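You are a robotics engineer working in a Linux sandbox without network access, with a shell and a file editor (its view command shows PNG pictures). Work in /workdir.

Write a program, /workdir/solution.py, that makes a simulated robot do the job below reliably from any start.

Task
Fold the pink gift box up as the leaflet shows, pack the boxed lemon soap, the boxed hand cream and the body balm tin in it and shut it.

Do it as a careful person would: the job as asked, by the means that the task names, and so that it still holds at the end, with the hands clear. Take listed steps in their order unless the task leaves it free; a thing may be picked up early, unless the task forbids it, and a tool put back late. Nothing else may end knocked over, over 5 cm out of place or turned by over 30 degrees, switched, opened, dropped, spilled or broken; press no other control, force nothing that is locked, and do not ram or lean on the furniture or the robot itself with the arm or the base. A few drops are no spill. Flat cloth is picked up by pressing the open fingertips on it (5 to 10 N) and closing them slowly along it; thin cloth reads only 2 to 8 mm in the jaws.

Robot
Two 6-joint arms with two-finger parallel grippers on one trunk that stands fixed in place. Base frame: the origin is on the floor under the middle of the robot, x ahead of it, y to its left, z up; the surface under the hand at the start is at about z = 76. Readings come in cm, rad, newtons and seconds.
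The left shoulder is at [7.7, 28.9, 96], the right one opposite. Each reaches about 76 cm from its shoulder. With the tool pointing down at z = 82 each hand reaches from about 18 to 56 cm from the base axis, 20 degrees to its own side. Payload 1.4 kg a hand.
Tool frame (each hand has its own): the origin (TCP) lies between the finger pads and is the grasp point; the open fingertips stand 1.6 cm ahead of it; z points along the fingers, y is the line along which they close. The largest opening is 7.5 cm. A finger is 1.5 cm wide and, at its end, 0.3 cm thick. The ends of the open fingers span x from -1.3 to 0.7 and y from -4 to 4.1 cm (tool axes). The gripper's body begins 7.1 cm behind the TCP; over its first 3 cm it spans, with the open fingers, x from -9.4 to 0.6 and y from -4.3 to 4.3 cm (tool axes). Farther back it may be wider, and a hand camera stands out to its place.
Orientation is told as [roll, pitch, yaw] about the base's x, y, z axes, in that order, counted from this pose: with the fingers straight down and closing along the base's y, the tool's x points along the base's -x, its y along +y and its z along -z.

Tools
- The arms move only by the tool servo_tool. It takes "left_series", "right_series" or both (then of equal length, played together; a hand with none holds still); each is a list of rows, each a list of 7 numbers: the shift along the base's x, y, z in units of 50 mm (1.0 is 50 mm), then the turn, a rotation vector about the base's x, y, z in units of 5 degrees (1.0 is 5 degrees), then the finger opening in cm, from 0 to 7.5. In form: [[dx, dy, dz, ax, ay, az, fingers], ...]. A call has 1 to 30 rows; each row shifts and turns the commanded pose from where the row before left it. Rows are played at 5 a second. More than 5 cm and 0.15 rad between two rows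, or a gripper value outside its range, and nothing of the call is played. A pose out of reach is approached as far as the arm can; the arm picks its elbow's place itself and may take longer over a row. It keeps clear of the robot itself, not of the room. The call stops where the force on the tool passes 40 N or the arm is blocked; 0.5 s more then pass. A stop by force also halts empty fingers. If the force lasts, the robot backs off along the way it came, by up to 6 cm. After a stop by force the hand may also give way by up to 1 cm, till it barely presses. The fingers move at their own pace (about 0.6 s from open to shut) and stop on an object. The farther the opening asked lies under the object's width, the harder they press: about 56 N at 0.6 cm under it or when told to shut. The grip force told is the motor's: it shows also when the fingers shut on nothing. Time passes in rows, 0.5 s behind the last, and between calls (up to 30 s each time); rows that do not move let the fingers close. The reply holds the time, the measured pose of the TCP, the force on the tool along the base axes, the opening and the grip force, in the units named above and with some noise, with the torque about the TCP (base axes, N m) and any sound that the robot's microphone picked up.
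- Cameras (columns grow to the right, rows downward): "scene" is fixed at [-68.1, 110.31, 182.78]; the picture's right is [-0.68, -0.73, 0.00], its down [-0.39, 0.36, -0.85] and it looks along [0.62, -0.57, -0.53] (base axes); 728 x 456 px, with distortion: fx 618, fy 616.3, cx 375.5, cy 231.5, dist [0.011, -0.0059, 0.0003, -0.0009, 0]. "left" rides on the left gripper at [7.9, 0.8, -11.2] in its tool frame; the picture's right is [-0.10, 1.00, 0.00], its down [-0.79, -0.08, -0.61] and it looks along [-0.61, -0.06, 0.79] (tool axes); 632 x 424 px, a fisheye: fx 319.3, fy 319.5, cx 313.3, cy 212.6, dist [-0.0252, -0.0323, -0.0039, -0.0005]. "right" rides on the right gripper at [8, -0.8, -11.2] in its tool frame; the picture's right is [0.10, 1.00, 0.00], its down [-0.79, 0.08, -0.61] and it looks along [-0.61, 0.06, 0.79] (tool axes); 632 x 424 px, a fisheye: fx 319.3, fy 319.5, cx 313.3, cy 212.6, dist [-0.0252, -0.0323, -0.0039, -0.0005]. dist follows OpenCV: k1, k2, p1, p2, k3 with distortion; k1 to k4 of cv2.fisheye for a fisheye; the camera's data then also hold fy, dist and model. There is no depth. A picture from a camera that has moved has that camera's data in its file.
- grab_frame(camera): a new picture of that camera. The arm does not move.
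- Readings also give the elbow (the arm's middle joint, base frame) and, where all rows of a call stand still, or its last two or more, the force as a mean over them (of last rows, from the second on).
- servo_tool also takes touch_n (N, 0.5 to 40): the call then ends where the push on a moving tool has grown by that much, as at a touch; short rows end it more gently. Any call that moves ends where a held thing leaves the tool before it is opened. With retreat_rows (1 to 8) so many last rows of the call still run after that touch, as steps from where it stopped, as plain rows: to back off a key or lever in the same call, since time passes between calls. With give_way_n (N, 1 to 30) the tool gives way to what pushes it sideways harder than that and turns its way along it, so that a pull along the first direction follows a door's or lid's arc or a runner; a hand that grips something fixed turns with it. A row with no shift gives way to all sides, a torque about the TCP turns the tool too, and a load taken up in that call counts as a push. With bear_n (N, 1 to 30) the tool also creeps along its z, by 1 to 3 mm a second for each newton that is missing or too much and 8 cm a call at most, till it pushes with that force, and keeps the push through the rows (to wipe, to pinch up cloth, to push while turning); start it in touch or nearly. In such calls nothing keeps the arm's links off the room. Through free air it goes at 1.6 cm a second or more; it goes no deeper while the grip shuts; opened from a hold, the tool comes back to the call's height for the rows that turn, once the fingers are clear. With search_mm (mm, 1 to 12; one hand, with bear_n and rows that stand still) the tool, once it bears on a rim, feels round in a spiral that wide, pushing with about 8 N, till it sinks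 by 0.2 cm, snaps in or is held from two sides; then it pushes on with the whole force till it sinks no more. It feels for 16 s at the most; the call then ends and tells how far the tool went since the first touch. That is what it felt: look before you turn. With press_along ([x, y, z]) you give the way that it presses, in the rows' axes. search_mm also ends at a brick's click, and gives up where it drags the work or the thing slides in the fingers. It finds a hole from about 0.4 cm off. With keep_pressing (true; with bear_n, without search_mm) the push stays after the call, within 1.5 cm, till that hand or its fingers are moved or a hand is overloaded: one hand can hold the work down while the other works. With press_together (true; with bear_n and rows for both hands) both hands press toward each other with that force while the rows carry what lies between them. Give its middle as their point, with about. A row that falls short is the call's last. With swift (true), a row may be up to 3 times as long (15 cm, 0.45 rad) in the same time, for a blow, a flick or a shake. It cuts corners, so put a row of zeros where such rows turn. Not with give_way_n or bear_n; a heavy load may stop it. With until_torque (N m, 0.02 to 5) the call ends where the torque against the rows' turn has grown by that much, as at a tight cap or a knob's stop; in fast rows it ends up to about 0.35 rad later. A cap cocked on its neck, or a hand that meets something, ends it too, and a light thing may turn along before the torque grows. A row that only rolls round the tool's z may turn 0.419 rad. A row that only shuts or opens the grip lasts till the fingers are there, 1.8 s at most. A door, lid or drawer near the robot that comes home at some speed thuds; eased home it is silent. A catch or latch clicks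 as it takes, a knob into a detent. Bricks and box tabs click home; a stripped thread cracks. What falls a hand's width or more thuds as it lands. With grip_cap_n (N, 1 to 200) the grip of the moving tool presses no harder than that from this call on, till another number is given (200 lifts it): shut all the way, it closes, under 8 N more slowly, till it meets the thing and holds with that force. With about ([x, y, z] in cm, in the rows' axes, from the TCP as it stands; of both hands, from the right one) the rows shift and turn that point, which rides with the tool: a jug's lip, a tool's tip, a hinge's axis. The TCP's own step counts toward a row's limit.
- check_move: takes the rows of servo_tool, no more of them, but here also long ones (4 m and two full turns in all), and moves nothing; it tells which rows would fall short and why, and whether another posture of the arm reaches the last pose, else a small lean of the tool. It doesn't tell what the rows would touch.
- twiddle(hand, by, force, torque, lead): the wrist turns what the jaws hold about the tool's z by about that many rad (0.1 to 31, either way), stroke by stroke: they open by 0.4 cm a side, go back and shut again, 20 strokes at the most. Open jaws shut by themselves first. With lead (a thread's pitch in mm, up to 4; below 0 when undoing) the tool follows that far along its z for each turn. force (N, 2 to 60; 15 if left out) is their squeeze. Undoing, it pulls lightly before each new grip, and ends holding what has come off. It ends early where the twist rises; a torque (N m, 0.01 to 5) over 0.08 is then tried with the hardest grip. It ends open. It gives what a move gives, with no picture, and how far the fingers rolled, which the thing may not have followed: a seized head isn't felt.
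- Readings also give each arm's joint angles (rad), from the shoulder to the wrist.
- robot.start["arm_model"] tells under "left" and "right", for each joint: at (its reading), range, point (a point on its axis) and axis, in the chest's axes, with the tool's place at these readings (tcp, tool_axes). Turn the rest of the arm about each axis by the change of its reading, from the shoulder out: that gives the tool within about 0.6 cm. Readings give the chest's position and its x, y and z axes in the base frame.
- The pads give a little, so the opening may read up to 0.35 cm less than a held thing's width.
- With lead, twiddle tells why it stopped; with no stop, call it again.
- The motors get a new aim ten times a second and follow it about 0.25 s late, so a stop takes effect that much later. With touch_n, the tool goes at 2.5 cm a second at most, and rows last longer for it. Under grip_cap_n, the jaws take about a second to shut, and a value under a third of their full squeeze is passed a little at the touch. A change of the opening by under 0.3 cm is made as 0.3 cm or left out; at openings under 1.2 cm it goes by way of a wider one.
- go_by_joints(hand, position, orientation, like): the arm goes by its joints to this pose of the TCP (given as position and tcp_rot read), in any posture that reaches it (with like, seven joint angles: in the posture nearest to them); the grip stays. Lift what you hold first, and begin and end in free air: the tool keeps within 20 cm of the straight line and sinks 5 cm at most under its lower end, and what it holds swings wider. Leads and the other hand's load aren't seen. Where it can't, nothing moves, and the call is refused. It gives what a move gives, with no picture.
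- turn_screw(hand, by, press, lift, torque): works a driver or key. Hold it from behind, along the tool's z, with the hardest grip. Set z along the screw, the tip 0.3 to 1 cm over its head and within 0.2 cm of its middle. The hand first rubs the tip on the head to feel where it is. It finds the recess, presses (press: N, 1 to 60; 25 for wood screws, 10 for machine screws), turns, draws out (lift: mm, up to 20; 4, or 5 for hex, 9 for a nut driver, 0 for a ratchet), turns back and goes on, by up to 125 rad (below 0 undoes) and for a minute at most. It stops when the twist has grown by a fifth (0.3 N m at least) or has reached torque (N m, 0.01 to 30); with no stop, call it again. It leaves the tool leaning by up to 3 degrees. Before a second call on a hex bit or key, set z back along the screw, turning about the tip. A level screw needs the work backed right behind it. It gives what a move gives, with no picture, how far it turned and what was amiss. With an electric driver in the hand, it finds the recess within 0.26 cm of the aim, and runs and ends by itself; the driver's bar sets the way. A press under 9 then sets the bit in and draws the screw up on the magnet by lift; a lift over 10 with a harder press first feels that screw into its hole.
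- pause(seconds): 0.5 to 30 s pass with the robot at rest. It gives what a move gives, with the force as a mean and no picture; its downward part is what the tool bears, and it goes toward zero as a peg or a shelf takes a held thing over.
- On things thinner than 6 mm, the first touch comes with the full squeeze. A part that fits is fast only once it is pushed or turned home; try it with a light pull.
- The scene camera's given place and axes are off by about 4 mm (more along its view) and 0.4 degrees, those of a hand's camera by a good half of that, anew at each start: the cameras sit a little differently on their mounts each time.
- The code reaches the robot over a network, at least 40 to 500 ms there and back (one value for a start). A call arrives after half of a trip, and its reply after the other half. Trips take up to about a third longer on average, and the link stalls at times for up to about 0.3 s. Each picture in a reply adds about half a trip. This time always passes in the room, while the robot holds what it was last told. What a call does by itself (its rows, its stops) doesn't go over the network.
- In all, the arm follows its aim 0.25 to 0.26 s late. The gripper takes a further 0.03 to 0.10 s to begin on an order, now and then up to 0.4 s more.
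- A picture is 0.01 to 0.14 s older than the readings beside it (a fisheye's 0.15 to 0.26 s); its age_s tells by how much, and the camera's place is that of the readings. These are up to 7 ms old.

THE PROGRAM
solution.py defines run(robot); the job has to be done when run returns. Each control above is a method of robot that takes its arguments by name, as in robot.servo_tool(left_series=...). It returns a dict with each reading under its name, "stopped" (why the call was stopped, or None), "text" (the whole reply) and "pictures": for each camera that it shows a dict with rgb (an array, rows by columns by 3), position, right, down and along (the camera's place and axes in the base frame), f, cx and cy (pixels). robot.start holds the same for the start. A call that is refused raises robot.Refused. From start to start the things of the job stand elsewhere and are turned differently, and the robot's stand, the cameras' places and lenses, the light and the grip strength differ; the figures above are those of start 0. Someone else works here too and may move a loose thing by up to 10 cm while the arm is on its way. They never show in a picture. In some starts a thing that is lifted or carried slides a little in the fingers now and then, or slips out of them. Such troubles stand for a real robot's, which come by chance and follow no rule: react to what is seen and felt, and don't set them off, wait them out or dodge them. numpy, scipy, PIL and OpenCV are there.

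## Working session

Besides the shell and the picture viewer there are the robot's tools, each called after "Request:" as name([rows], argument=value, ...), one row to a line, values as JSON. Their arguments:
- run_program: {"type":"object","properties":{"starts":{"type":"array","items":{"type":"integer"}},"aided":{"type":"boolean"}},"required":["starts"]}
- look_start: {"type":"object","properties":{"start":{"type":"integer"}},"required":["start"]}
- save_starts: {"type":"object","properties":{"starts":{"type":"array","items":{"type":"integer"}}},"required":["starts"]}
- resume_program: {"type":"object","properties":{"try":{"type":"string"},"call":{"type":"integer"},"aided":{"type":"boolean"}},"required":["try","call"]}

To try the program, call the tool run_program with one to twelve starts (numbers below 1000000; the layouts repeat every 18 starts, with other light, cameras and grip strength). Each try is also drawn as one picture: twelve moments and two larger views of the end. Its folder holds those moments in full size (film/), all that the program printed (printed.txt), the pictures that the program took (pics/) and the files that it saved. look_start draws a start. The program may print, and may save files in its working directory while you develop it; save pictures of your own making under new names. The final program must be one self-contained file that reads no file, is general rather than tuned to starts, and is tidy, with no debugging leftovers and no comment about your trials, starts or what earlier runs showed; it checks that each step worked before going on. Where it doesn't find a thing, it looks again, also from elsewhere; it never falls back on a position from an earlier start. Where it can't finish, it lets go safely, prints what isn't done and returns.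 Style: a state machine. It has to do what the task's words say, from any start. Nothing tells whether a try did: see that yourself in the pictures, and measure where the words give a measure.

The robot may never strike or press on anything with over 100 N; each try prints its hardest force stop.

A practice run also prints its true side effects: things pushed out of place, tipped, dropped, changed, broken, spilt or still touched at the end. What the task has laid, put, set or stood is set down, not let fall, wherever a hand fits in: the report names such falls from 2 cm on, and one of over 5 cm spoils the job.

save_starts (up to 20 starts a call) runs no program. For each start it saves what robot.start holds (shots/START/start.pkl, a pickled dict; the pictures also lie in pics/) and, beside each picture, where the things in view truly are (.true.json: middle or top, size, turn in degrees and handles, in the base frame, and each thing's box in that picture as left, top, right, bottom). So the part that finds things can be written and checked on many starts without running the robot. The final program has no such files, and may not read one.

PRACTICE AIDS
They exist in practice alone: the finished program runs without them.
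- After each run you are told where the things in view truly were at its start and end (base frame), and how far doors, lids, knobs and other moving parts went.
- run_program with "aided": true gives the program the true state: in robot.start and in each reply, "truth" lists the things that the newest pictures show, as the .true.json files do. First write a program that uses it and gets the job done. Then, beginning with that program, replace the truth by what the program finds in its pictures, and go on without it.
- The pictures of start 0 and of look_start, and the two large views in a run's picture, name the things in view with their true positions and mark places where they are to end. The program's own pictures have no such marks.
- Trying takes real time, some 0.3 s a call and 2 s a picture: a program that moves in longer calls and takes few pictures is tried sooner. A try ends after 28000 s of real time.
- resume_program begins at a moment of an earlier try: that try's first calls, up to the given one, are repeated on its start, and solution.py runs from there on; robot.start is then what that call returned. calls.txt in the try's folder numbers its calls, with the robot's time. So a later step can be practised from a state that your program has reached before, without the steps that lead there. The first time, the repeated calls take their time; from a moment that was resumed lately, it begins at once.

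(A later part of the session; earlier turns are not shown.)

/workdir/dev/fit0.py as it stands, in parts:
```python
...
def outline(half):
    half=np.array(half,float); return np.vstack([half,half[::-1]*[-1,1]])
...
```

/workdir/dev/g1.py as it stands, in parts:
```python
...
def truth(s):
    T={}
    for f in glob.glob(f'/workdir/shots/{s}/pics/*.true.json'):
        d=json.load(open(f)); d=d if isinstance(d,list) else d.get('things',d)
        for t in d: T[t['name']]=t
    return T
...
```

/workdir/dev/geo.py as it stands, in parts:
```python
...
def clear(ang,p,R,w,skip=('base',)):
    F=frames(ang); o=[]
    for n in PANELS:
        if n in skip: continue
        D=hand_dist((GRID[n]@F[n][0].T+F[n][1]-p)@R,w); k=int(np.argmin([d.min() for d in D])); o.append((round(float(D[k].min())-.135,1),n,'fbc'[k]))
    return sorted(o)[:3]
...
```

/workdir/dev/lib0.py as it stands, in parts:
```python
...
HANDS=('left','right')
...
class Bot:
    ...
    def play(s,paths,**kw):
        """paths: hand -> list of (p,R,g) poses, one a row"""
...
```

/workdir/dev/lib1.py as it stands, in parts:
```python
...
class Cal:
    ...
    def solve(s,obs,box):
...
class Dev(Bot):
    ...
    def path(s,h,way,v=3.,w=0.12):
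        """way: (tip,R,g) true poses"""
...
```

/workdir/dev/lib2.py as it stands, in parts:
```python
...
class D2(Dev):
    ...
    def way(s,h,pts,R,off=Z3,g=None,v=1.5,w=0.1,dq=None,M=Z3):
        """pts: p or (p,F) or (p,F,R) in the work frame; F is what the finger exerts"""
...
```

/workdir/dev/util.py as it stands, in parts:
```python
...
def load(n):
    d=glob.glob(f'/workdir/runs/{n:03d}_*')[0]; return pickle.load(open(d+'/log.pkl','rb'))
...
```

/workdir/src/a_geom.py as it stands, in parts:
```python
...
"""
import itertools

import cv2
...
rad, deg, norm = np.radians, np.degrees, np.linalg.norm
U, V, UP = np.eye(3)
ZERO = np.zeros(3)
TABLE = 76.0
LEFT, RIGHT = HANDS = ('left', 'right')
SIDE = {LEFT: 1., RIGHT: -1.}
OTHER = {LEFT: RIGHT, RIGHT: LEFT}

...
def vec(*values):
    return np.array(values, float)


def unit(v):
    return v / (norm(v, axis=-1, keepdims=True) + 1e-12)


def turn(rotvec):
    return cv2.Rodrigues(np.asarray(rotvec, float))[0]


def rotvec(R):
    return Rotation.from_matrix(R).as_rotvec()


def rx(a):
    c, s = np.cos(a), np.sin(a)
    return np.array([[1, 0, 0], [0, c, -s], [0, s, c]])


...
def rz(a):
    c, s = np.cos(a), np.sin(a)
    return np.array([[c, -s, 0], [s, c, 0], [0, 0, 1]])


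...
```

View /tmp/a.png

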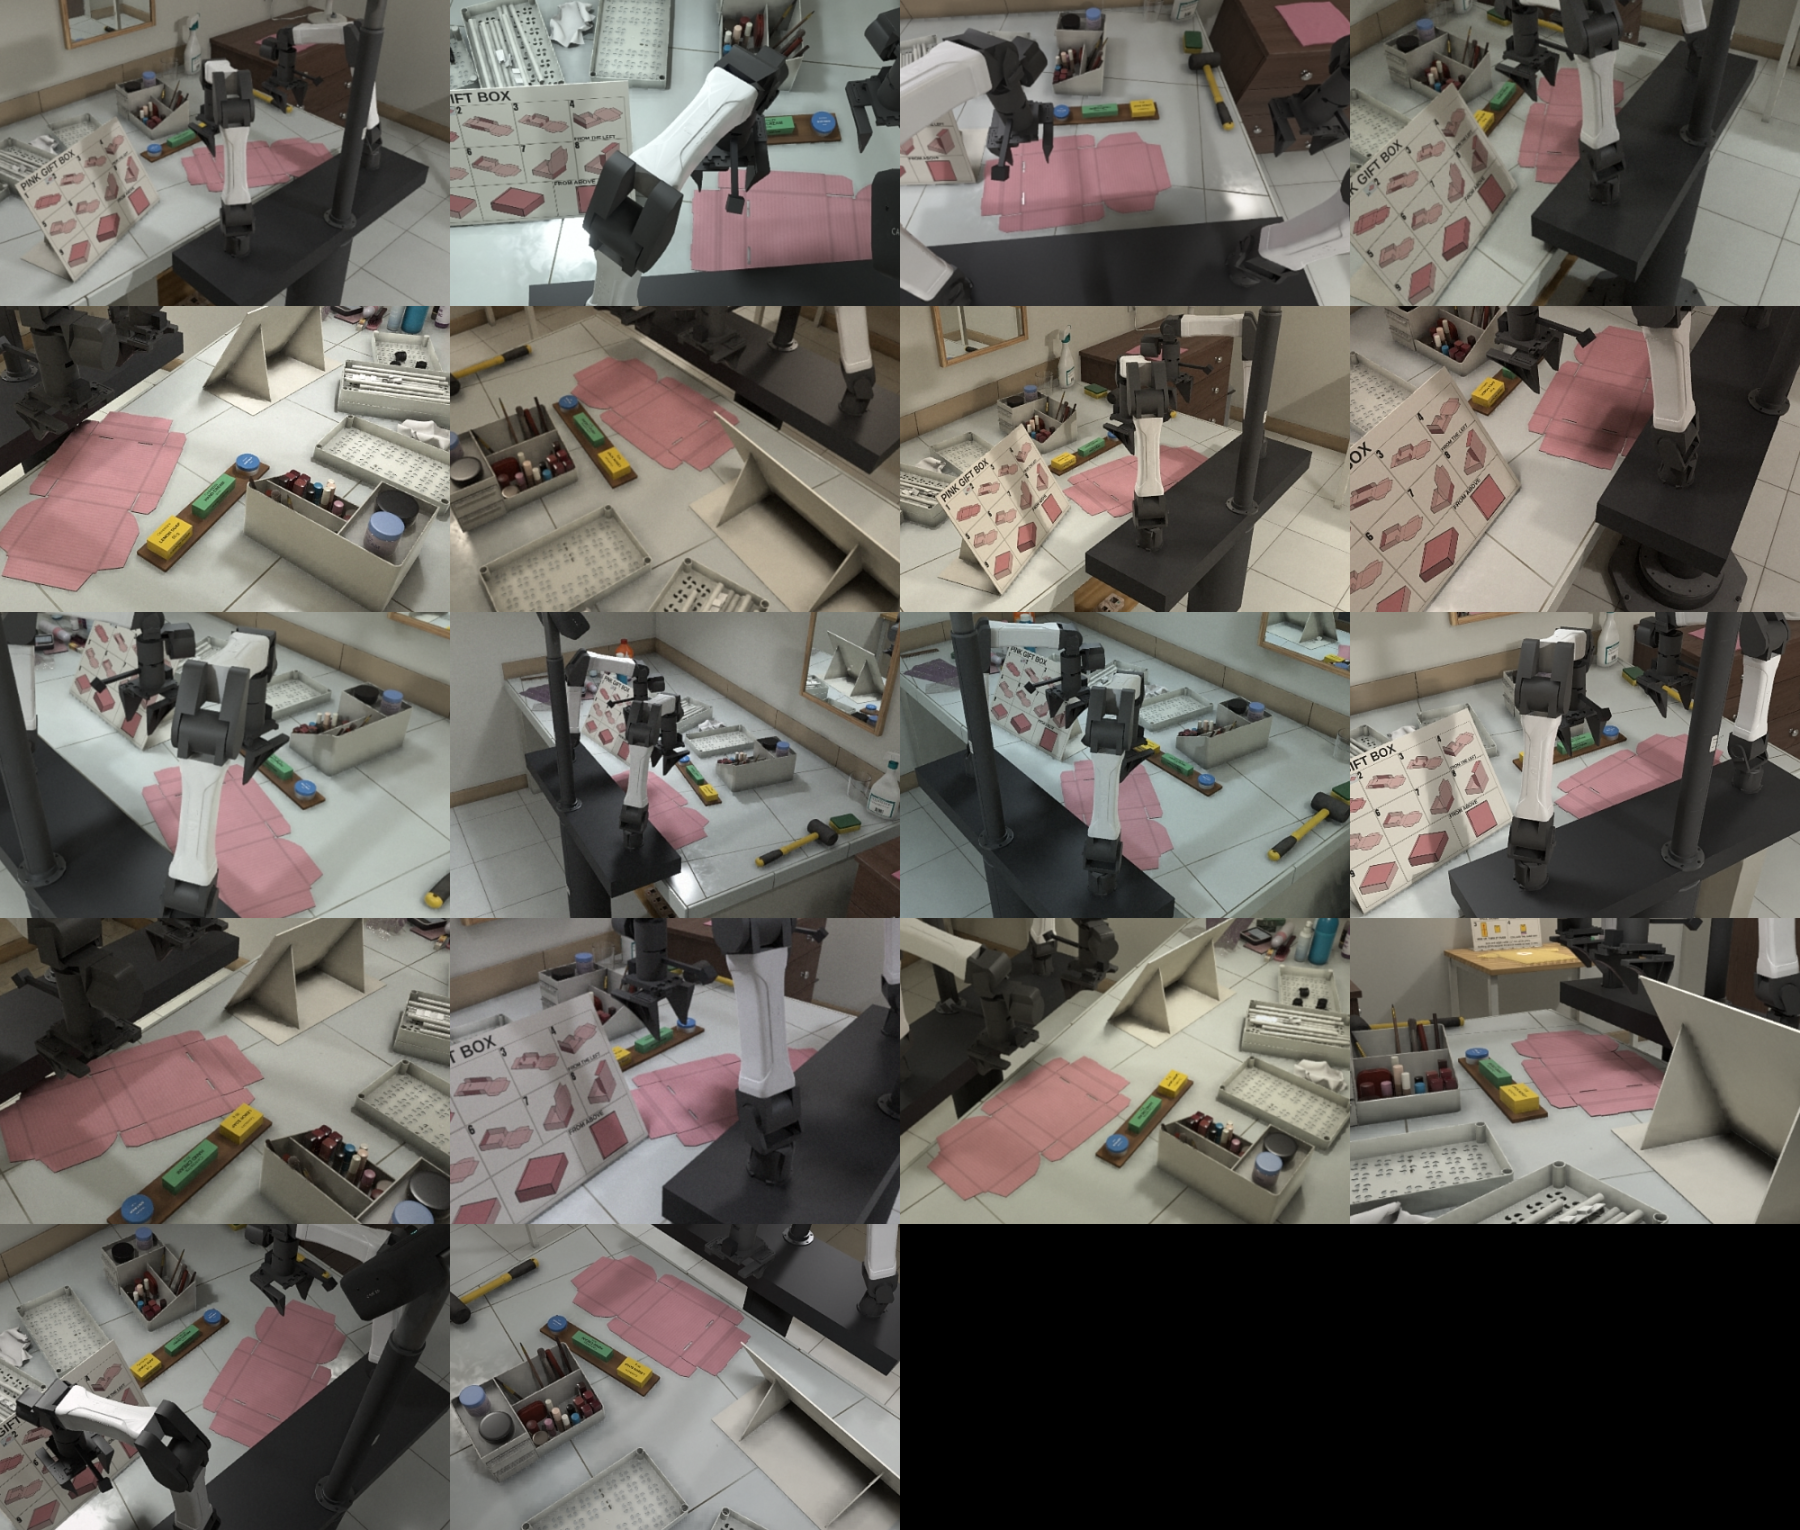

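```bash
cd /workdir/dev; cat > /tmp/t.py <<'E'
import sys; sys.path.insert(0,'/workdir/dev')
import os; os.chdir('/workdir/dev')
from g1 import *
names=set()
for s in range(18):
    T=truth(s); names|=set(T); st=pickle.load(open(f'/workdir/shots/{s}/start.pkl','rb'))
    f=lambda n:'%5.1f %5.1f %4d'%(*T[n]['centre'][:2],T[n]['yaw']) if n in T else '       -        '
    print(s,*[f(n) for n in ('pink gift box','boxed lemon soap','boxed hand cream','body balm tin')],[ (n,f(n)) for n in T if 'leaf' in n or 'board' in n],np.round(st['left_position']),np.round(st['right_position']),sep='|')
print([n for n in names if not n.startswith('pink')])
E
python3 /tmp/t.py; grep -n -i -B2 -A2 drag ../runs/021*/printed.txt | cut -c1-150 | head -40; cat e11.py | head -20
```

```text
0| 43.7 -10.3  151| 68.1 -18.4   91| 68.4  -4.4   91| 68.7   8.0   89|[]|[31. 11. 97.]|[ 35. -26.  97.]
1| 25.4  -6.9  172| 49.9   7.8  -89| 49.7  -6.2  -89| 49.4 -18.7  -91|[]|[ 26.   8. 101.]|[ 33. -21.  97.]
2| 34.8  12.8 -177| 56.8 -17.3   91| 57.0  -3.3   91| 57.2   9.2   89|[]|[30. 14. 97.]|[ 28. -44.  97.]
3| 26.9   4.2 -155| 50.9  14.9  -80| 52.8   1.1  -80| 54.4 -11.3  -82|[]|[30. 16. 97.]|[ 31. -12.  97.]
4| 29.9  -6.0 -161| 55.3 -19.2   87| 56.5  -5.3   87| 57.6   7.2   85|[]|[27.  6. 97.]|[ 33. -21.  97.]
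5| 35.7  -5.3 -178| 58.9   0.0  -98| 56.5 -13.8  -98| 54.4 -26.2 -100|[]|[27.  3. 97.]|[ 33. -21.  97.]
6| 37.3  -0.8  165| 60.7   3.9  -92| 59.8 -10.1  -92| 59.0 -22.6  -94|[]|[27.  6. 97.]|[ 28. -18. 102.]
7| 31.6   9.5 -171| 56.9  21.0  -89| 56.7   7.0  -89| 56.5  -5.5  -91|[]|[36. 28. 97.]|[26. -7. 97.]
8| 38.9   0.4  162| 63.6  15.7  -98| 61.3   1.9  -98| 59.1 -10.4 -100|[]|[29. 16. 97.]|[ 31. -12. 100.]
9| 26.3   5.5 -175| 49.7  -7.5   83| 52.0   6.3   83| 54.0  18.7   81|[]|[32. 23. 97.]|[26. -7. 97.]
10| 37.6   6.0  151| 62.5  15.8  -86| 62.9   1.8  -86| 63.2 -10.7  -88|[]|[ 28.  17. 101.]|[26. -7. 97.]
11| 30.2 -13.5 -169| 53.9   2.3  -89| 53.7 -11.7  -89| 53.5 -24.2  -91|[]|[27.  4. 97.]|[ 29. -26.  97.]
12| 33.8  -4.4  158| 54.6  -5.2  -90| 54.1 -19.2  -90| 53.6 -31.7  -92|[]|[ 26.   6. 101.]|[ 36. -26.  97.]
13| 31.8   6.3  156| 56.9  12.6  -93| 55.8  -1.4  -93| 54.8 -13.8  -95|[]|[34. 19. 97.]|[ 31. -13.  97.]
14| 39.0  -9.6  170| 61.9  11.3  -91| 61.1  -2.7  -91| 60.5 -15.2  -93|[]|[31. 12. 97.]|[ 32. -23.  97.]
15| 35.4   8.5  168| 57.7  16.4  -92| 56.7   2.4  -92| 55.9 -10.1  -94|[]|[33. 21. 97.]|[26. -7. 97.]
16| 29.8 -14.9 -160| 56.6   7.1  -85| 57.4  -6.9  -85| 58.0 -19.3  -87|[('gift box leaflet', ' 45.3  37.7  -85')]|[29. 41. 97.]|[ 33. -22. 103.]
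17| 38.4  -7.7 -173| 59.6  -1.6  -79| 61.8 -15.4  -79| 63.9 -27.7  -81|[]|[27.  4. 97.]|[ 31. -24. 101.]
['body balm tin', 'boxed lemon soap', 'gift box leaflet', 'boxed hand cream']
16-f+ r [ 8.4 -4.1  3.5] ln -10 30 F [ 7 -1  2] g 7.5 2 Fs=99 |35.8,-5.1,-179,t0
17-free r [11.4 -4.   3.7] ln -9 30 F [-2  0  1] g 7.5 0 Fs=59 |35.8,-5.1,-179,t0
18:drag l [2.1 4.  0.3] ln 4 -20 F [-1 -1  4] g 0.0 40 Fs=48 |38.1,-5.7,178,t0
19-shut l [-7.6  3.2  0.6] ln 2 -0 F [-1 -2 23] g 6.7 12 Fs=48 |37.9,-5.7,178,t0
20-8 l [-7.5  3.2  0.6] ln -7 -0 F [-2 -1 23] g 6.6 9 Fs=48 Ns=13 |37.9,-5.7,178,t0
def run(robot):
    B=D2(robot); B.restore(BLOB); B.up('left'); B.fly('left',[28,20,90],R_DOWN)
    B.hold('right',0,-4,hand(0,0,30),18); B.sync(); R=hand(-60,0,-30); H=np.array([-9.15,4,.13]); h='left'
    T=lambda a,r=4:tipat(H,-X,UP,r,a,R)
    B.over(h,[-13.5,4,8],R,g=0); B.do(h,[[-13.5,4,2.5]],R)
    B.follow(h,[T(k) for k in (60,80,100,120,135)],R,n=0,tag='to'); B.do(h,[(T(140),[8,0,-9])],R,tag='press')
    B.do(h,[T(k) for k in np.linspace(135,65,5)],R,tag='free'); B.up(h,12); B.fly(h,[30,16,88],hand(0)); B.sync()
    Rr=hand(0,0,30); B.do('right',[[0,-4,1],[-7,-1,1]],Rr); B.follow('right',[[-10,-1,1],[-12,-1,1]],Rr,n=1); B.sync(); B.tell('right','pushed'); B.do('right',[[0,-4,1]],Rr); B.hold('right',0,-4,Rr,18,z0=0)
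    if B.box[0]>37: B.box[0]=34.5
    ear(B,h,-1,1,tag='e+'); B.sync(); ear(B,h,1,1,tag='e')
    B.snap('left'); B.up('right'); B.fly('right',[32,-25,90],hand(-30)); B.hold('left',0,3,hand(0,0,-30),18); B.sync()
    ear(B,'right',1,-1,tag='e'); B.sync(); ear(B,'right',-1,-1,tag='e')
    B.snap('right'); B.snap('scene')
    B.save(); B.keep()
```

```bash
cd /workdir/dev; cat > /tmp/t.py <<'E'
import sys; sys.path.insert(0,'/workdir/dev')
import os; os.chdir('/workdir/dev')
from g1 import *
np.set_printoptions(precision=3)
# colour statistics of card vs table in all start pictures
for s in range(18):
    T=truth(s); st=pickle.load(open(f'/workdir/shots/{s}/start.pkl','rb')); o=[]
    for c in ('scene','left','right'):
        f=cv2.GaussianBlur(st['pictures'][c]['rgb'].astype(np.float32),(0,0),1); L=f.sum(2)+15; t=(f[...,0]-f[...,1])/L; b=(f[...,2]-f[...,1])/L
        pk=(t>.07)&(b>-.05)&(L>150); gy=(np.abs(t)<.04)&(np.abs(b)<.07)&(L>250)
        if pk.sum()<500: o.append('-'*40); continue
        o.append('%5.3f %5.3f %6.3f L%3d| %6.3f %6.3f L%3d'%(*np.percentile(t[pk],[10,50]),np.median(b[pk]),np.median(L[pk]),np.median(t[gy]),np.median(b[gy]),np.median(L[gy])))
    print('%2d'%s,*o,sep=' || ')
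E
python3 /tmp/t.py; grep -h -E "^(shut|pinched|side|wing|flap|held) " ../runs/04[2-9]*/printed.txt ../runs/05*/printed.txt | sed 's/.* F //' | cut -c1-30 | head -40 | tr '\n' ';'; cat ../runs/055*/calls.txt | tail -3 | cut -c1-200; ls ../runs/055*
```

```text
 0 || 0.078 0.106  0.006 L372|  0.004 -0.023 L404 || 0.100 0.111 -0.001 L484|  0.003 -0.024 L534 || 0.101 0.106  0.001 L492| -0.004 -0.024 L528
 1 || 0.082 0.088  0.013 L411| -0.021 -0.011 L483 || 0.071 0.077  0.023 L495| -0.026 -0.001 L569 || 0.072 0.075  0.023 L485| -0.026 -0.001 L527
 2 || 0.080 0.107  0.014 L387|  0.004 -0.015 L423 || 0.094 0.099  0.018 L465| -0.003 -0.011 L483 || 0.076 0.090  0.019 L441| -0.015 -0.009 L434
 3 || 0.085 0.113 -0.005 L327| -0.002 -0.026 L418 || 0.099 0.110 -0.003 L356| -0.003 -0.026 L446 || 0.101 0.109 -0.003 L458| -0.002 -0.027 L505
 4 || 0.101 0.108  0.000 L460|  0.002 -0.023 L498 || 0.101 0.107  0.001 L506|  0.001 -0.017 L616 || 0.117 0.123 -0.010 L550|  0.016 -0.035 L607
 5 || 0.122 0.134 -0.012 L356|  0.017 -0.039 L395 || 0.113 0.128 -0.010 L424|  0.016 -0.034 L495 || 0.115 0.121 -0.008 L399|  0.009 -0.033 L431
 6 || 0.077 0.115 -0.011 L435|  0.017 -0.040 L450 || 0.103 0.118 -0.008 L534|  0.013 -0.032 L596 || 0.095 0.100 -0.000 L473| -0.004 -0.023 L526
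 7 || 0.084 0.136 -0.012 L348|  0.020 -0.028 L453 || 0.095 0.125 -0.004 L347|  0.007 -0.026 L472 || 0.118 0.128 -0.007 L353|  0.015 -0.030 L385
 8 || 0.085 0.092  0.009 L471| -0.008 -0.017 L463 || 0.091 0.095  0.005 L518| -0.009 -0.016 L571 || 0.097 0.103  0.006 L494| -0.001 -0.017 L526
 9 || 0.074 0.097  0.018 L326| -0.000 -0.018 L392 || 0.086 0.093  0.029 L329| -0.017  0.004 L435 || 0.094 0.103  0.023 L365| -0.008 -0.000 L421
10 || 0.072 0.078  0.017 L427| -0.022 -0.013 L400 || 0.090 0.096  0.010 L454| -0.006 -0.017 L493 || 0.086 0.093  0.016 L423| -0.010 -0.008 L482
11 || 0.078 0.104  0.005 L415|  0.007 -0.023 L481 || 0.102 0.122 -0.003 L406|  0.011 -0.023 L548 || 0.115 0.124 -0.005 L420|  0.014 -0.028 L532
12 || 0.109 0.116 -0.002 L352|  0.003 -0.027 L412 || 0.107 0.115 -0.005 L423|  0.006 -0.029 L504 || 0.103 0.109  0.001 L447|  0.000 -0.023 L469
13 || 0.088 0.107  0.020 L336|  0.005 -0.002 L443 || 0.093 0.102  0.018 L421| -0.002 -0.008 L511 || 0.093 0.107  0.018 L427|  0.001 -0.004 L524
14 || 0.105 0.112 -0.014 L414|  0.004 -0.039 L422 || 0.098 0.104 -0.010 L479| -0.003 -0.031 L519 || 0.087 0.091 -0.007 L451| -0.015 -0.030 L477
15 || 0.092 0.108  0.008 L405|  0.005 -0.024 L397 || 0.097 0.127 -0.001 L414|  0.020 -0.028 L449 || 0.083 0.089  0.011 L473| -0.015 -0.014 L498
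16 || 0.100 0.114  0.009 L322| -0.001 -0.015 L351 || 0.093 0.104  0.003 L321| -0.011 -0.008 L496 || 0.092 0.099  0.011 L419| -0.012 -0.013 L454
17 || 0.075 0.112  0.015 L358| -0.000 -0.010 L423 || 0.086 0.091  0.017 L467| -0.014 -0.009 L512 || 0.098 0.108  0.010 L478|  0.000 -0.015 L511
[-1  0  0] g 0.2 57 Fbe=-2 Nbe;[ 2 -2  0] g 0.2 57 Fbe=-2 Fs=;[-1  1  0] g 0.2 57 Ffe=80 Fs=;[2 1 0] g 0.2 57 Ffe=80 Fs=90 ;[0 1 1] g 0.2 57 Ffe=80 Fs=85 ;[ 0 -2 23] g 6.4 11 Ffe=80 Fs=;[-1 -1 24] g 6.3 10 Ffe=83 Fs=;[-2  2  0] g 0.0 42 Fbe=80 Ffe;[1 1 0] g 0.2 56 Fbe=80 Ffe=87;[0 2 7] g 0.8 57 Fbe=80 Ffe=90;[-1 -1  0] g 0.0 43 Fbe=80 Ffe;[-1  1  1] g 0.0 44 Ffe=90 Fs=;[0 0 1] g 0.2 57 Ffe=90 Fs=89 ;[-1  1  1] g 0.0 43 Ffe=90 Fs=;[1 0 0] g 0.2 57 Ffe=90 Nbe=86;[-1  0  2] g 0.2 57 Ffe=90 Fs=;[1 0 0] g 0.2 57 Ffe=90 Nbe=86;[-1  0 -1] g 0.2 57 Fbe=85 Flw;[-3  0  1] g 2.9 16 Flw=91 |32;[-1  1  4] g 0.0 11 Fs=89 lf=5;[1 0 1] g 5.0 16 Fbe=84 Flw=91;[0 0 5] g 0.0 1 Fs=89 lf=55 |3;[-1 -1  6] g 7.1 1 Fbe=90 Flw=;[0 1 4] g 7.1 1 Fbe=90 Flw=91 ;[-1 -1  4] g 7.1 1 Flw=90 Fs=8;[-1 -1  3] g 7.1 0 Flw=90 Fs=8;554 1186.5 s servo_tool
555 1192.3 s pause
556 1192.6 s grab_frame
calls.txt
film
film.png
log.pkl
pics
printed.txt
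solution.py
trace.pkl
```

```bash
cd /workdir/src; cp -r /workdir/src /workdir/dev/src_old; cat > b_box.py <<'E'


# ---------------------------------------------------------------- the box

HALF_CARD = 0.135
SIDE_CREASE, WALL_CREASE, EAR_CREASE, WING_CREASE = 9.15, 8.68, 8.35, 8.7
SIDE_HEIGHT, WALL, WALL_TOP, INNER_WALL, LID = 5.14, 5.12, 0.7, 4.9, 16.27
FAR, NEAR, FRONT, BACK = 1, -1, 1, -1


def side_name(su):
    return ('far' if su == FAR else 'near') + ' side'


def ear_name(su, sv):
    return ('far' if su == FAR else 'near') + (' front' if sv == FRONT else ' back') + ' ear'


def wing_name(su):
    return ('far' if su == FAR else 'near') + ' wing'


def blank_panels():
    """name: (parent, a point of its crease, the way out from the crease, outline) on the flat blank."""
    def mirrored(*half):
        return np.array(half + tuple((-u, v) for u, v in half[::-1]))

    panels = {
        'base': (None, ZERO, V, mirrored((9.15, -8.68), (9.15, 8.68))),
        'front wall': ('base', 8.68 * V, V, mirrored((9.33, 8.68), (9.33, 13.78))),
        'wall top': ('front wall', 13.78 * V, V, mirrored((8.9, 13.78), (8.9, 14.48))),
        'inner wall': ('wall top', 14.48 * V, V, mirrored((8.9, 14.48), (8.63, 19.38))),
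        'back wall': ('base', -8.68 * V, -V, mirrored((9.17, -13.83), (9.17, -8.68))),
        'lid': ('back wall', -13.83 * V, -V, mirrored((8.7, -30.1), (8.7, -13.83))),
        'flap': ('lid', -30.1 * V, -V, mirrored((7.03, -34.3), (8.24, -30.1)))}
    side = np.array([(9.15, -8.35), (14.29, -8.35), (14.29, 8.35), (9.15, 8.35)])
    ear = np.array([(9.5, 8.35), (14.12, 8.35), (14.12, 12.2), (13.1, 14.28), (9.5, 14.28)])
    wing = np.array([(8.7, -14.5), (10.33, -15.15), (11.85, -16.87), (13, -19.2), (13, -27.78), (8.7, -29.43)])
    for su in (FAR, NEAR):
        panels[side_name(su)] = ('base', SIDE_CREASE * su * U, su * U, side * [su, 1])
        for sv in (FRONT, BACK):
            panels[ear_name(su, sv)] = (side_name(su), EAR_CREASE * sv * V, sv * V, ear * [su, sv])
        panels[wing_name(su)] = ('lid', WING_CREASE * su * U, su * U, wing * [su, 1])
    return panels


class Blank:
    """The die-cut card: its panels, and points sampled over their faces and along their rims."""

    def __init__(self):
        self.panels = blank_panels()
        self.names = list(self.panels)
        count = len(self.names)
        self.parent = [p and self.names.index(p) for p, *_ in self.panels.values()]
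        self.crease = np.array([p[1] for p in self.panels.values()])
        self.axis = np.cross([p[2] for p in self.panels.values()], UP)
        self.carried = np.eye(count)
        for i in range(1, count):
            self.carried[i] += self.carried[self.parent[i]]
        self.sides = np.zeros((count, 6, 3))
        rims = []
        for i, (*_, outline) in enumerate(self.panels.values()):
            for k, (a, b) in enumerate(zip(outline, np.roll(outline, -1, 0))):
                length, along = norm(b - a), unit(b - a)
                out = vec(along[1], -along[0])
                out *= np.sign(out @ (a - outline.mean(0)))
                self.sides[i, k] = *out, -out @ a
                rims += [(i, *(a + t * along), 0, *out, 0) for t in np.arange(.45, length - .3, .55)]
        rims = np.array(rims)
        rims = rims[(rims[:, 2] < 19) | (np.abs(np.abs(rims[:, 1]) - 5) > 2)]  # not at the two tabs
        self.rim_panel, self.rim, self.rim_out = rims[:, 0].astype(int), rims[:, 1:4], rims[:, 4:]
        self.rim_cut = ~self.covering(self.rim + .05 * self.rim_out).any(1)
        grid = np.array([(u, v, 0) for u in np.arange(-14, 14.1, 1.4) for v in np.arange(-34, 19.5, 1.4)])
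        inside, self.face_panel = np.nonzero(self.covering(grid))
        self.face = grid[inside]

    def covering(self, points):
        """Which panels cover each point of the flat blank."""
        return (np.einsum('pkj,nj->npk', self.sides[..., :2], points[:, :2]) + self.sides[..., 2] <= 0).all(2)


BLANK = Blank()
BOX_SIZE = 2 + len(BLANK.names)


def crease_index(name):
    return 2 + BLANK.names.index(name)


class Box:
    """The box for one state: x, y, its turn and the angle of each crease; tilt is about its front edge."""

    def __init__(self, state, tilt=0.):
        self.state, self.tilt = state[:BOX_SIZE].copy(), tilt
        self.place, self.axes = np.r_[state[:2], TABLE], rz(state[2])

    def __getitem__(self, name):
        return deg(self.state[crease_index(name)])

    def world(self, points):
        return self.place + np.asarray(points, float) @ self.axes.T

    def local(self, points):
        return (points - self.place) @ self.axes

    def frames(self):
        """Each panel's turn and shift from the flat blank to the robot's base frame."""
        R, t = [self.axes @ rx(-rad(self.tilt))], [self.world(tilted(self.tilt, HALF_CARD * UP))]
        for i, angle in enumerate(self.state[3:], 1):
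            fold, up = turn(angle * BLANK.axis[i]), BLANK.parent[i]
            R.append(R[up] @ fold)
            t.append(t[up] + R[up] @ (BLANK.crease[i] - fold @ BLANK.crease[i]))
        return np.array(R), np.array(t)

    def surface(self, rims=False):
        """Points on the card."""
        points, panel = BLANK.face, BLANK.face_panel
        if rims:
            points, panel = np.vstack([points, BLANK.rim[::2]]), np.r_[panel, BLANK.rim_panel[::2]]
        R, t = self.frames()
        return np.einsum('nij,nj->ni', R[panel], points) + t[panel]


def tilted(degrees, point):
    """A point of the box when that is tipped up about its lower front edge."""
    edge = (WALL_CREASE + HALF_CARD) * V
    return edge + rx(-rad(degrees)) @ (point - edge)


def first_hits(frames, origin, points):
    """Where the ray from the origin through each point meets each panel (1 is at the point)."""
    R, t = frames
    start = np.einsum('pji,pj->pi', R, origin - t)
    ray = np.einsum('pji,nj->npi', R, points - origin)
    reach = -start[:, 2] / np.where(np.abs(ray[..., 2]) < 1e-9, 1e-9, ray[..., 2])
    spot = start[:, :2] + reach[..., None] * ray[..., :2]
    inside = (np.einsum('pkj,npj->npk', BLANK.sides[..., :2], spot) + BLANK.sides[..., 2] <= .02).all(2)
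    return np.where(inside & (reach > 0), reach, np.inf)


# ---------------------------------------------------------------- what is believed

# An arm's errors: each joint's offset, its flex under load and its play; then its camera's seat.
OFFSET, FLEX, PLAY, SEAT = slice(0, 6), slice(6, 12), slice(12, 18), slice(18, 24)
ARM_MEAN = np.r_[np.zeros(6), rad([0, .05, .08, .5, .5, .5]), np.zeros(12)]
ARM_SPREAD = np.r_[rad([2, 2, 2, 3, 3, 3]), rad([.02, .05, .1, .4, .4, .3]), rad([.2, .15, .15, .3, .3, .3]),
                   .22, .2, .25, rad([.22, .22, .22])]
SCENE_SPREAD = np.r_[.5, .5, .5, rad([.4, .4, .4])]
PART = {LEFT: BOX_SIZE + np.arange(24), RIGHT: BOX_SIZE + 24 + np.arange(24), SCENE: BOX_SIZE + 48 + np.arange(6)}


class Belief:
    """One Gaussian over the box's state and the errors of both arms and of the scene camera."""

    def __init__(self):
        self.state = np.r_[np.zeros(BOX_SIZE), ARM_MEAN, ARM_MEAN, np.zeros(6)]
        spread = np.r_[3, 3, .1, np.full(BOX_SIZE - 3, .002), ARM_SPREAD, ARM_SPREAD, SCENE_SPREAD]
        self.cov, self.tilt = np.diag(spread ** 2), 0.

    @property
    def box(self):
        return Box(self.state, self.tilt)

    def spread(self, name):
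        return deg(np.sqrt(self.cov[crease_index(name), crease_index(name)]))

    def reset(self, index, value, spread):
        self.state[index] = value
        self.cov[index], self.cov[:, index] = 0, 0
        self.cov[index, index] = np.square(spread)

    def expect(self, name, angle=None, spread=2.):
        """Say at what angle a crease should now stand, and how sure that is (degrees)."""
        self.reset(crease_index(name), rad(self.box[name] if angle is None else angle), rad(spread))

    def loosen(self, shift=.6, degrees=2., creases=1.):
        """The box has been handled and may have given way by so much."""
        bent = np.abs(self.state[3:BOX_SIZE]) > rad(2)
        index = np.arange(BOX_SIZE)
        self.cov[index, index] += np.r_[shift, shift, rad(degrees), rad(creases) * (bent + .1)] ** 2

    def fade(self, h, kept):
        """An arm has moved, so less is known of its play."""
        index = PART[h][PLAY]
        self.state[index] *= kept
        self.cov[index] *= kept
        self.cov[:, index] *= kept
        self.cov[index, index] += (1 - kept ** 2) * ARM_SPREAD[PLAY] ** 2
E
python3 - <<'E'
p='/workdir/src/a_geom.py'; s=open(p).read()
s=s.replace("LEFT, RIGHT = HANDS = ('left', 'right')\n","LEFT, RIGHT = HANDS = ('left', 'right')\nSCENE = 'scene'\n")
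s=s.replace("import itertools\n","import copy\nimport itertools\nfrom typing import NamedTuple\n")
open(p,'w').write(s)
E
cat > c_vision.py <<'E'


# ---------------------------------------------------------------- pictures

def camera_pose(picture):
    a, _, b = np.linalg.svd(np.array([picture['right'], picture['down'], picture['along']]).T)
    return np.array(picture['position'], float), a @ b


def white_balance(picture):
    """Channel gains that make the light, colourless surfaces of a picture grey."""
    rgb = cv2.blur(picture['rgb'], (5, 5)).reshape(-1, 3) + 1.
    grey = rgb[(np.ptp(rgb, axis=1) < .2 * rgb.max(1)) & (rgb.min(1) > 70) & (rgb.max(1) < 245)]
    return 1 / np.median(grey / grey.mean(1, keepdims=True), axis=0) if len(grey) > 500 else np.ones(3)


def ramp(value, low, high):
    return np.clip((value - low) / (high - low), 0, 1)


class View:
    """A picture with its camera's pose, its colour channels and what the robot hides of it."""

    def __init__(self, camera, picture, gains, locate, state, balls):
        self.camera, self.picture, self.locate, self.balls = camera, picture, locate, balls
        self.place(state)
        self.rgb = picture['rgb'].astype(np.float32) * gains.astype(np.float32)
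        self.light = self.rgb.sum(2) + 15
        self.red = self.rgb[..., 0] - self.rgb[..., 1]
        blue = cv2.GaussianBlur(self.rgb[..., 2] - self.rgb[..., 1], (0, 0), 1) / self.light
        self.pink = ramp(self.red / self.light, .035, .075) * ramp(blue, -.05, -.02)
        self.clear = np.zeros(self.light.shape, np.uint8)
        self.clear[3:-3, 3:-3] = 1

    def place(self, state):
        self.position, self.axes = self.locate(state[PART[self.camera]])

    def pose_slopes(self, state):
        """How the camera shifts and turns with each of its errors."""
        errors = state[PART[self.camera]]
        poses = [self.locate(errors + step) for step in 1e-4 * np.eye(len(errors))]
        return np.array([np.r_[p - self.position, rotvec(R @ self.axes.T)] for p, R in poses]).T / 1e-4

    def blank_out(self, tip, R, opening):
        """Leave out the fisheye's dark corners and the hand that carries it."""
        rows, columns = np.indices(self.clear.shape)
        self.clear[np.hypot(columns - self.picture['cx'], rows - self.picture['cy']) > .98 * self.picture['f']] = 0
        finger = ([(-.54, 0, 0), (.67, 0, 0), (.67, .27, 0), (-2.8, 0, -3), (.9, .66, -3)],
                  [(-2.8, 0, -3), (.9, 0, -3), (.9, .66, -3), (-9, 0, -6.5), (1, 2, -6.5), (1, 0, -8), (1, 2, -8)])
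        parts = [(np.array(p) + opening / 2 * V) * [1, s, 1] for p in finger for s in (-1, 1)]
        parts.append(np.array([(x, y, z) for x in (-9, .7) for y in (-4.8, 0, 4.8) for z in (-7.5, -14)]))
        mask = np.zeros_like(self.clear)
        for part in parts:
            cv2.fillConvexPoly(mask, cv2.convexHull(self.project(part @ R.T + tip).astype(np.int32)), 1)
        self.clear[cv2.dilate(mask, np.ones((11, 11), np.uint8)) > 0] = 0

    def project(self, points):
        return project(self.picture, (points - self.position) @ self.axes)

    def slope(self, points, normals):
        """How fast each point's picture moves along its normal as the point moves along x, y, z."""
        at = self.project(points)
        return np.stack([((self.project(points + .01 * d) - at) * normals).sum(1) * 100 for d in np.eye(3)], 1)

    def sees(self, points):
        """Whether points are in the picture, with no part of the robot before them."""
        rays = points - self.position
        seen = (read(self.clear, self.project(points), 0) > 0) & (unit(rays) @ self.axes[:, 2] > .4)
        for ball in self.balls:
            middle = ball[:3] - self.position
            along = np.clip(rays @ middle / (rays ** 2).sum(1), 0, 1)
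            seen &= norm(along[:, None] * rays - middle, axis=1) > ball[3]
        return seen


def project(picture, points):
    """Pixels of points given in the camera's axes."""
    k, (x, y, z) = picture['dist'], np.moveaxis(points, -1, 0)
    if picture['model'] == 'fisheye':
        r = np.maximum(np.hypot(x, y), 1e-9)
        angle = np.arctan2(r, z)
        t = np.minimum(angle, 1.25) ** 2
        gain = angle * (1 + t * (k[0] + t * (k[1] + t * (k[2] + t * k[3])))) / r
        x, y = x * gain, y * gain
    else:
        x, y = x / np.maximum(z, 1e-3), y / np.maximum(z, 1e-3)
        t = np.minimum(x * x + y * y, 2)
        gain = 1 + t * (k[0] + t * (k[1] + t * k[4]))
        x, y = (x * gain + 2 * k[2] * x * y + k[3] * (t + 2 * x * x),
                y * gain + 2 * k[3] * x * y + k[2] * (t + 2 * y * y))
    return np.stack([picture['cx'] + picture['f'] * x, picture['cy'] + picture['fy'] * y], -1)


def read(channel, pixels, order=1):
    return map_coordinates(channel, [pixels[..., 1], pixels[..., 0]], order=order)


def search(views, points, weights, around, spans):
    """The x, y and turn within these spans at which a thing's points (z from the table) are the pinkest."""
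    reach = np.ceil(np.abs(points[:, :2]).max() * 1.42 + max(spans[:2]))
    across = np.arange(-reach, reach + 1)
    levels, level = np.unique(np.round(points[:, 2]), return_inverse=True)
    grid = np.stack(np.meshgrid(across + around[0], across + around[1], levels + TABLE, indexing='ij'), -1)
    cells = grid.reshape(-1, 3)
    votes = sum((2 * read(v.pink, v.project(cells)) - 1) * v.sees(cells) for v in views).reshape(grid.shape[:3])
    shifts = np.array(list(itertools.product(*(range(-int(s), int(s) + 1) for s in spans[:2]))))
    found = []
    for angle in around[2] + np.arange(-spans[2], spans[2] + .01, rad(3)):
        at = np.round((points @ rz(angle).T)[:, :2] + reach).astype(int) + shifts[:, None]
        scores = votes[at[..., 0], at[..., 1], level] @ weights
        found.append((scores.max() / np.abs(weights).sum(), *(around[:2] + shifts[scores.argmax()]), angle))
    score, *pose = max(found)
    return np.array(pose), score


def window_means(profiles, start, stop):
    """Means of each profile from start to stop (in samples, one pair a profile), about every sample."""
    sums = np.c_[np.zeros(len(profiles)), np.cumsum(profiles, 1)]
    at = np.arange(profiles.shape[1])[None]
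    a, b = (np.clip(at + np.reshape(k, (-1, 1)), 0, profiles.shape[1]) + np.zeros((len(profiles), 1), int)
            for k in (start, np.add(stop, 1)))
    return (np.take_along_axis(sums, b, 1) - np.take_along_axis(sums, a, 1)) / np.maximum(b - a, 1)


def centroid_near(weights, offsets, best, reach):
    weights = np.maximum(weights, 0) * (np.abs(offsets - offsets[best][:, None]) <= reach)
    return (weights * offsets).sum(1) / (weights.sum(1) + 1e-9)


def find_edges(view, pixels, normals, ranges, strips, lined):
    """Shift along each normal to where the pink ends or, if lined, to the grey strip of a cut edge."""
    offsets = np.arange(-np.ceil(ranges.max()) - 9, np.ceil(ranges.max()) + 9.1, .5)
    spots = pixels[:, None] + offsets[:, None] * normals[:, None]
    pink, red, light = read(view.pink, spots), read(view.red, spots), read(view.light, spots)
    half = np.clip(np.round(strips).astype(int), 1, 8)
    before, after = window_means(pink, -10, -2), window_means(pink, 2, 10)
    step = (before - after) * (window_means(light, 2 * half + 2, 2 * half + 8) > .6 * window_means(light, -10, -2))
    tint = red / (light + 1)
    flanks = np.minimum(window_means(tint, -half - 6, -half - 2), window_means(tint, half + 2, half + 6))
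    groove = (flanks - window_means(tint, -half, half)) / np.maximum(flanks, .08) * (flanks > .065)
    score = np.where(lined[:, None], groove * 2.5, step)
    score *= (window_means(read(view.clear, spots, 0), -10, 10) > .99) & (np.abs(offsets) <= ranges[:, None])
    best = (np.minimum(score, 1.2) * (1 - .25 * (offsets / ranges[:, None]) ** 2)).argmax(1)
    rows = np.arange(len(best))
    shift = np.where(lined, centroid_near(flanks[rows, best][:, None] - tint, offsets, best, half[:, None] / 2 + 1),
                     centroid_near(-np.gradient(red, axis=1), offsets, best, 2.5))
    return shift, score[rows, best] > .6


class Edges:
    """The rims of the card that a view should show: as an outline, or as a cut edge before more card."""

    def __init__(self, view, box):
        R, t = frames = box.frames()
        panel, cut = BLANK.rim_panel, BLANK.rim_cut
        point = np.einsum('nij,nj->ni', R[panel], BLANK.rim) + t[panel]
        out, face = np.einsum('nij,nj->ni', R[panel], BLANK.rim_out), R[panel, :, 2]
        along, ray, distance = np.cross(face, out), unit(point - view.position), norm(point - view.position, axis=1)
        across = np.cross(along, ray)
        fine = norm(across, axis=1) > .3
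        across = unit(across) * np.where((across * out).sum(1) < 0, -1, 1)[:, None]
        pixel = distance / view.picture['f']
        strip = np.abs((face * across).sum(1)) * 2 * HALF_CARD / pixel * cut * ((out * ray).sum(1) < 0)
        hits = first_hits(frames, view.position, point)
        hits[np.arange(len(point)), panel] = np.inf
        bare = hits.min(1) > 1 - np.where(cut, .05, .35) / distance
        card = [np.isfinite(first_hits(frames, view.position, point + (k + np.sign(k) * strip / 2)[:, None]
                                       * pixel[:, None] * across)).any(1) for k in (-5, 3, 7)]
        lined = card[0] & card[1] & (strip > 1)
        keep = fine & bare & (lined | card[0] & ~card[1] & ~card[2]) & view.sees(point)
        shift = np.where(cut[:, None], -np.sign((face * ray).sum(1))[:, None] * face, across)
        self.point = point = (point + HALF_CARD * shift * ~lined[:, None])[keep]
        self.strip, self.lined, self.carried = strip[keep], lined[keep], BLANK.carried[panel[keep]]
        self.pixel = view.project(point)
        tangent, outward = (view.project(point + .02 * way[keep]) - self.pixel for way in (along, across))
        self.normal = unit(tangent[:, ::-1] * [1, -1] + 1e-12)
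        self.normal *= np.sign((self.normal * outward).sum(1))[:, None]
        pivots = np.einsum('pij,pj->pi', R, BLANK.crease) + t
        swing = np.cross(np.einsum('pij,pj->pi', R, BLANK.axis), point[:, None] - pivots)
        swing[:, 0] = np.cross(UP, point - box.place)
        self.motion = np.concatenate([np.broadcast_to([U, V], (len(point), 2, 3)), swing * self.carried[..., None]], 1)

    def slopes(self, view, state):
        """How far each edge moves in the picture with each number of the belief."""
        slope, J = view.slope(self.point, self.normal), np.zeros((len(self.point), len(state)))
        J[:, :BOX_SIZE] = np.einsum('nkj,nj->nk', self.motion, slope)
        J[:, PART[view.camera]] = np.c_[-slope, np.cross(slope, self.point - view.position)] @ view.pose_slopes(state)
        return J


EDGE_NOISE = 1.5


class Fit:
    """A belief brought up to date with the edges that one view shows."""

    def __init__(self, view, prior):
        self.belief = belief = copy.deepcopy(prior)
        self.found = self.expected = np.zeros(len(BLANK.names))
        stiffness = np.linalg.inv(prior.cov)
        for scale in (1, 1, .6, .35, .2, .1, 0, 0):
            view.place(belief.state)
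            edges = Edges(view, belief.box)
            if len(edges.point) < 15:
                break
            J = edges.slopes(view, belief.state)
            ranges = np.clip(2 * np.sqrt(np.abs((J @ (scale ** 2 * prior.cov + belief.cov) * J).sum(1))), 3, 45)
            shift, found = find_edges(view, edges.pixel, edges.normal, ranges, edges.strip, edges.lined)
            step = np.zeros(len(stiffness))
            for width in (1, .5, .25, .15, .1):
                weight = found / (1 + ((shift - J @ step) / np.maximum(width * ranges, .8)) ** 2) ** 2 / EDGE_NOISE ** 2
                information = (J.T * weight) @ J + stiffness
                step = np.linalg.solve(information, (J.T * weight) @ shift - stiffness @ (belief.state - prior.state))
            belief.state, belief.cov = belief.state + step, np.linalg.inv(information)
            good = found & (np.abs(shift - J @ step) < 1.5)
            self.found, self.expected = good @ edges.carried, edges.carried.sum(0)
        self.surprise = (belief.state - prior.state) @ stiffness @ (belief.state - prior.state)
        self.share = self.found[0] / max(self.expected[0], 1)
        self.score = self.found[0] - .7 * (self.expected[0] - self.found[0]) - self.surprise / 2
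        self.sound = self.found[0] >= 20 and self.share > .55 and self.surprise < 60


def fit_seat(pictures, seat):
    """The error of a hand camera's seat and its covariance, from the edges of the open fingers."""
    points, tangents, outs = [], [], []
    for mirror in (vec(1, 1, 1), vec(1, -1, 1)):
        for a, b, out, spots in (((.667, 4.02, -.13), (.854, 4.41, -3.16), V, np.linspace(.1, 1, 10)),
                                 ((-.544, 3.75, -.13), (-2.78, 3.75, -3.16), -U, np.linspace(.08, 1, 10)),
                                 ((.667, 3.75, -.13), (.667, 4.02, -.13), UP, (.35, .5, .65)),
                                 ((.667, 3.75, -.13), (-.544, 3.75, -.13), UP, (.3, .5, .7))):
            a, b = mirror * a, mirror * b
            points += [a + t * (b - a) for t in spots]
            tangents, outs = tangents + [unit(b - a)] * len(spots), outs + [mirror * out] * len(spots)
    points, error, spread = np.array(points), np.zeros(6), ARM_SPREAD[SEAT]
    greys = [picture['rgb'].astype(np.float32).mean(2) for picture in pictures]

    def pixels(error, shift=ZERO):
        return project(pictures[0], (points + shift - seat[0] - error[:3]) @ turn(error[3:]) @ seat[1])

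    for reach in (20, 14, 9, 6, 4, 4):
        at, offsets = pixels(error), np.arange(-reach, reach + .01, .25)
        normal = unit((pixels(error, .05 * np.array(tangents)) - at)[:, ::-1] * [1, -1])
        normal *= np.sign(((pixels(error, .05 * np.array(outs)) - at) * normal).sum(1))[:, None]
        profile = np.mean([read(grey, at[:, None] + offsets[:, None] * normal[:, None]) for grey in greys], 0)
        rise = np.maximum(profile[:, 4:] - profile[:, :-4], 0) ** 2
        seen = at + centroid_near(rise, offsets[2:-2], rise.argmax(1), 1.5)[:, None] * normal
        fit = least_squares(lambda e: np.r_[((pixels(e) - seen) * normal).sum(1) / .3, e / spread], error,
                            loss='soft_l1', x_scale=spread)
        error = fit.x
    return error, np.linalg.inv(fit.jac.T @ fit.jac)
E
grep -n "TEXT" ../runs/0[345]*/printed.txt | cut -d: -f3- | cut -c1-150 | sed 's/[0-9.]\+/N/g' | sort | uniq -c | sort -rn | head -20; grep -h "STOP" ../runs/*/printed.txt | cut -c1-200 | sed 's/[0-9.]\+/N/g' | sort | uniq -c
```

```text
      8 TEXT the left forearm leant on something, up to N N
      3 TEXT left hand out of reach, approached as far as the arm can: row N (row N: the arm would meet the robot's body; short by N cm and N rad)
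      3 TEXT left hand out of reach, approached as far as the arm can: row N (row N: the arm would meet the other arm; short by N cm and N rad)
      1 TEXT right hand out of reach, approached as far as the arm can: row N (row N: the arm would meet the other arm; short by N cm and N rad)
      1 TEXT left hand out of reach, approached as far as the arm can: row N (row N: joint N at its end (N is at the shoulder); short by N cm and N ra
      1 TEXT heard: click, click
     27 STOP None
      1 STOP stopped in row N (left hand): the arm was blocked (hand on something outside); the commanded pose is now the measured one
      1 STOP stopped in row N (left hand): the force on the tool passed its limit at N N (the readings are from after the stop); the commanded pose is now the measured one
      4 STOP stopped in row N (right hand): the arm was blocked (hand on something outside); the commanded pose is now the measured one
      2 STOP stopped in row N (right hand): the force on the tool passed its limit at N N (the readings are from after the stop); the commanded pose is now the measured one
```

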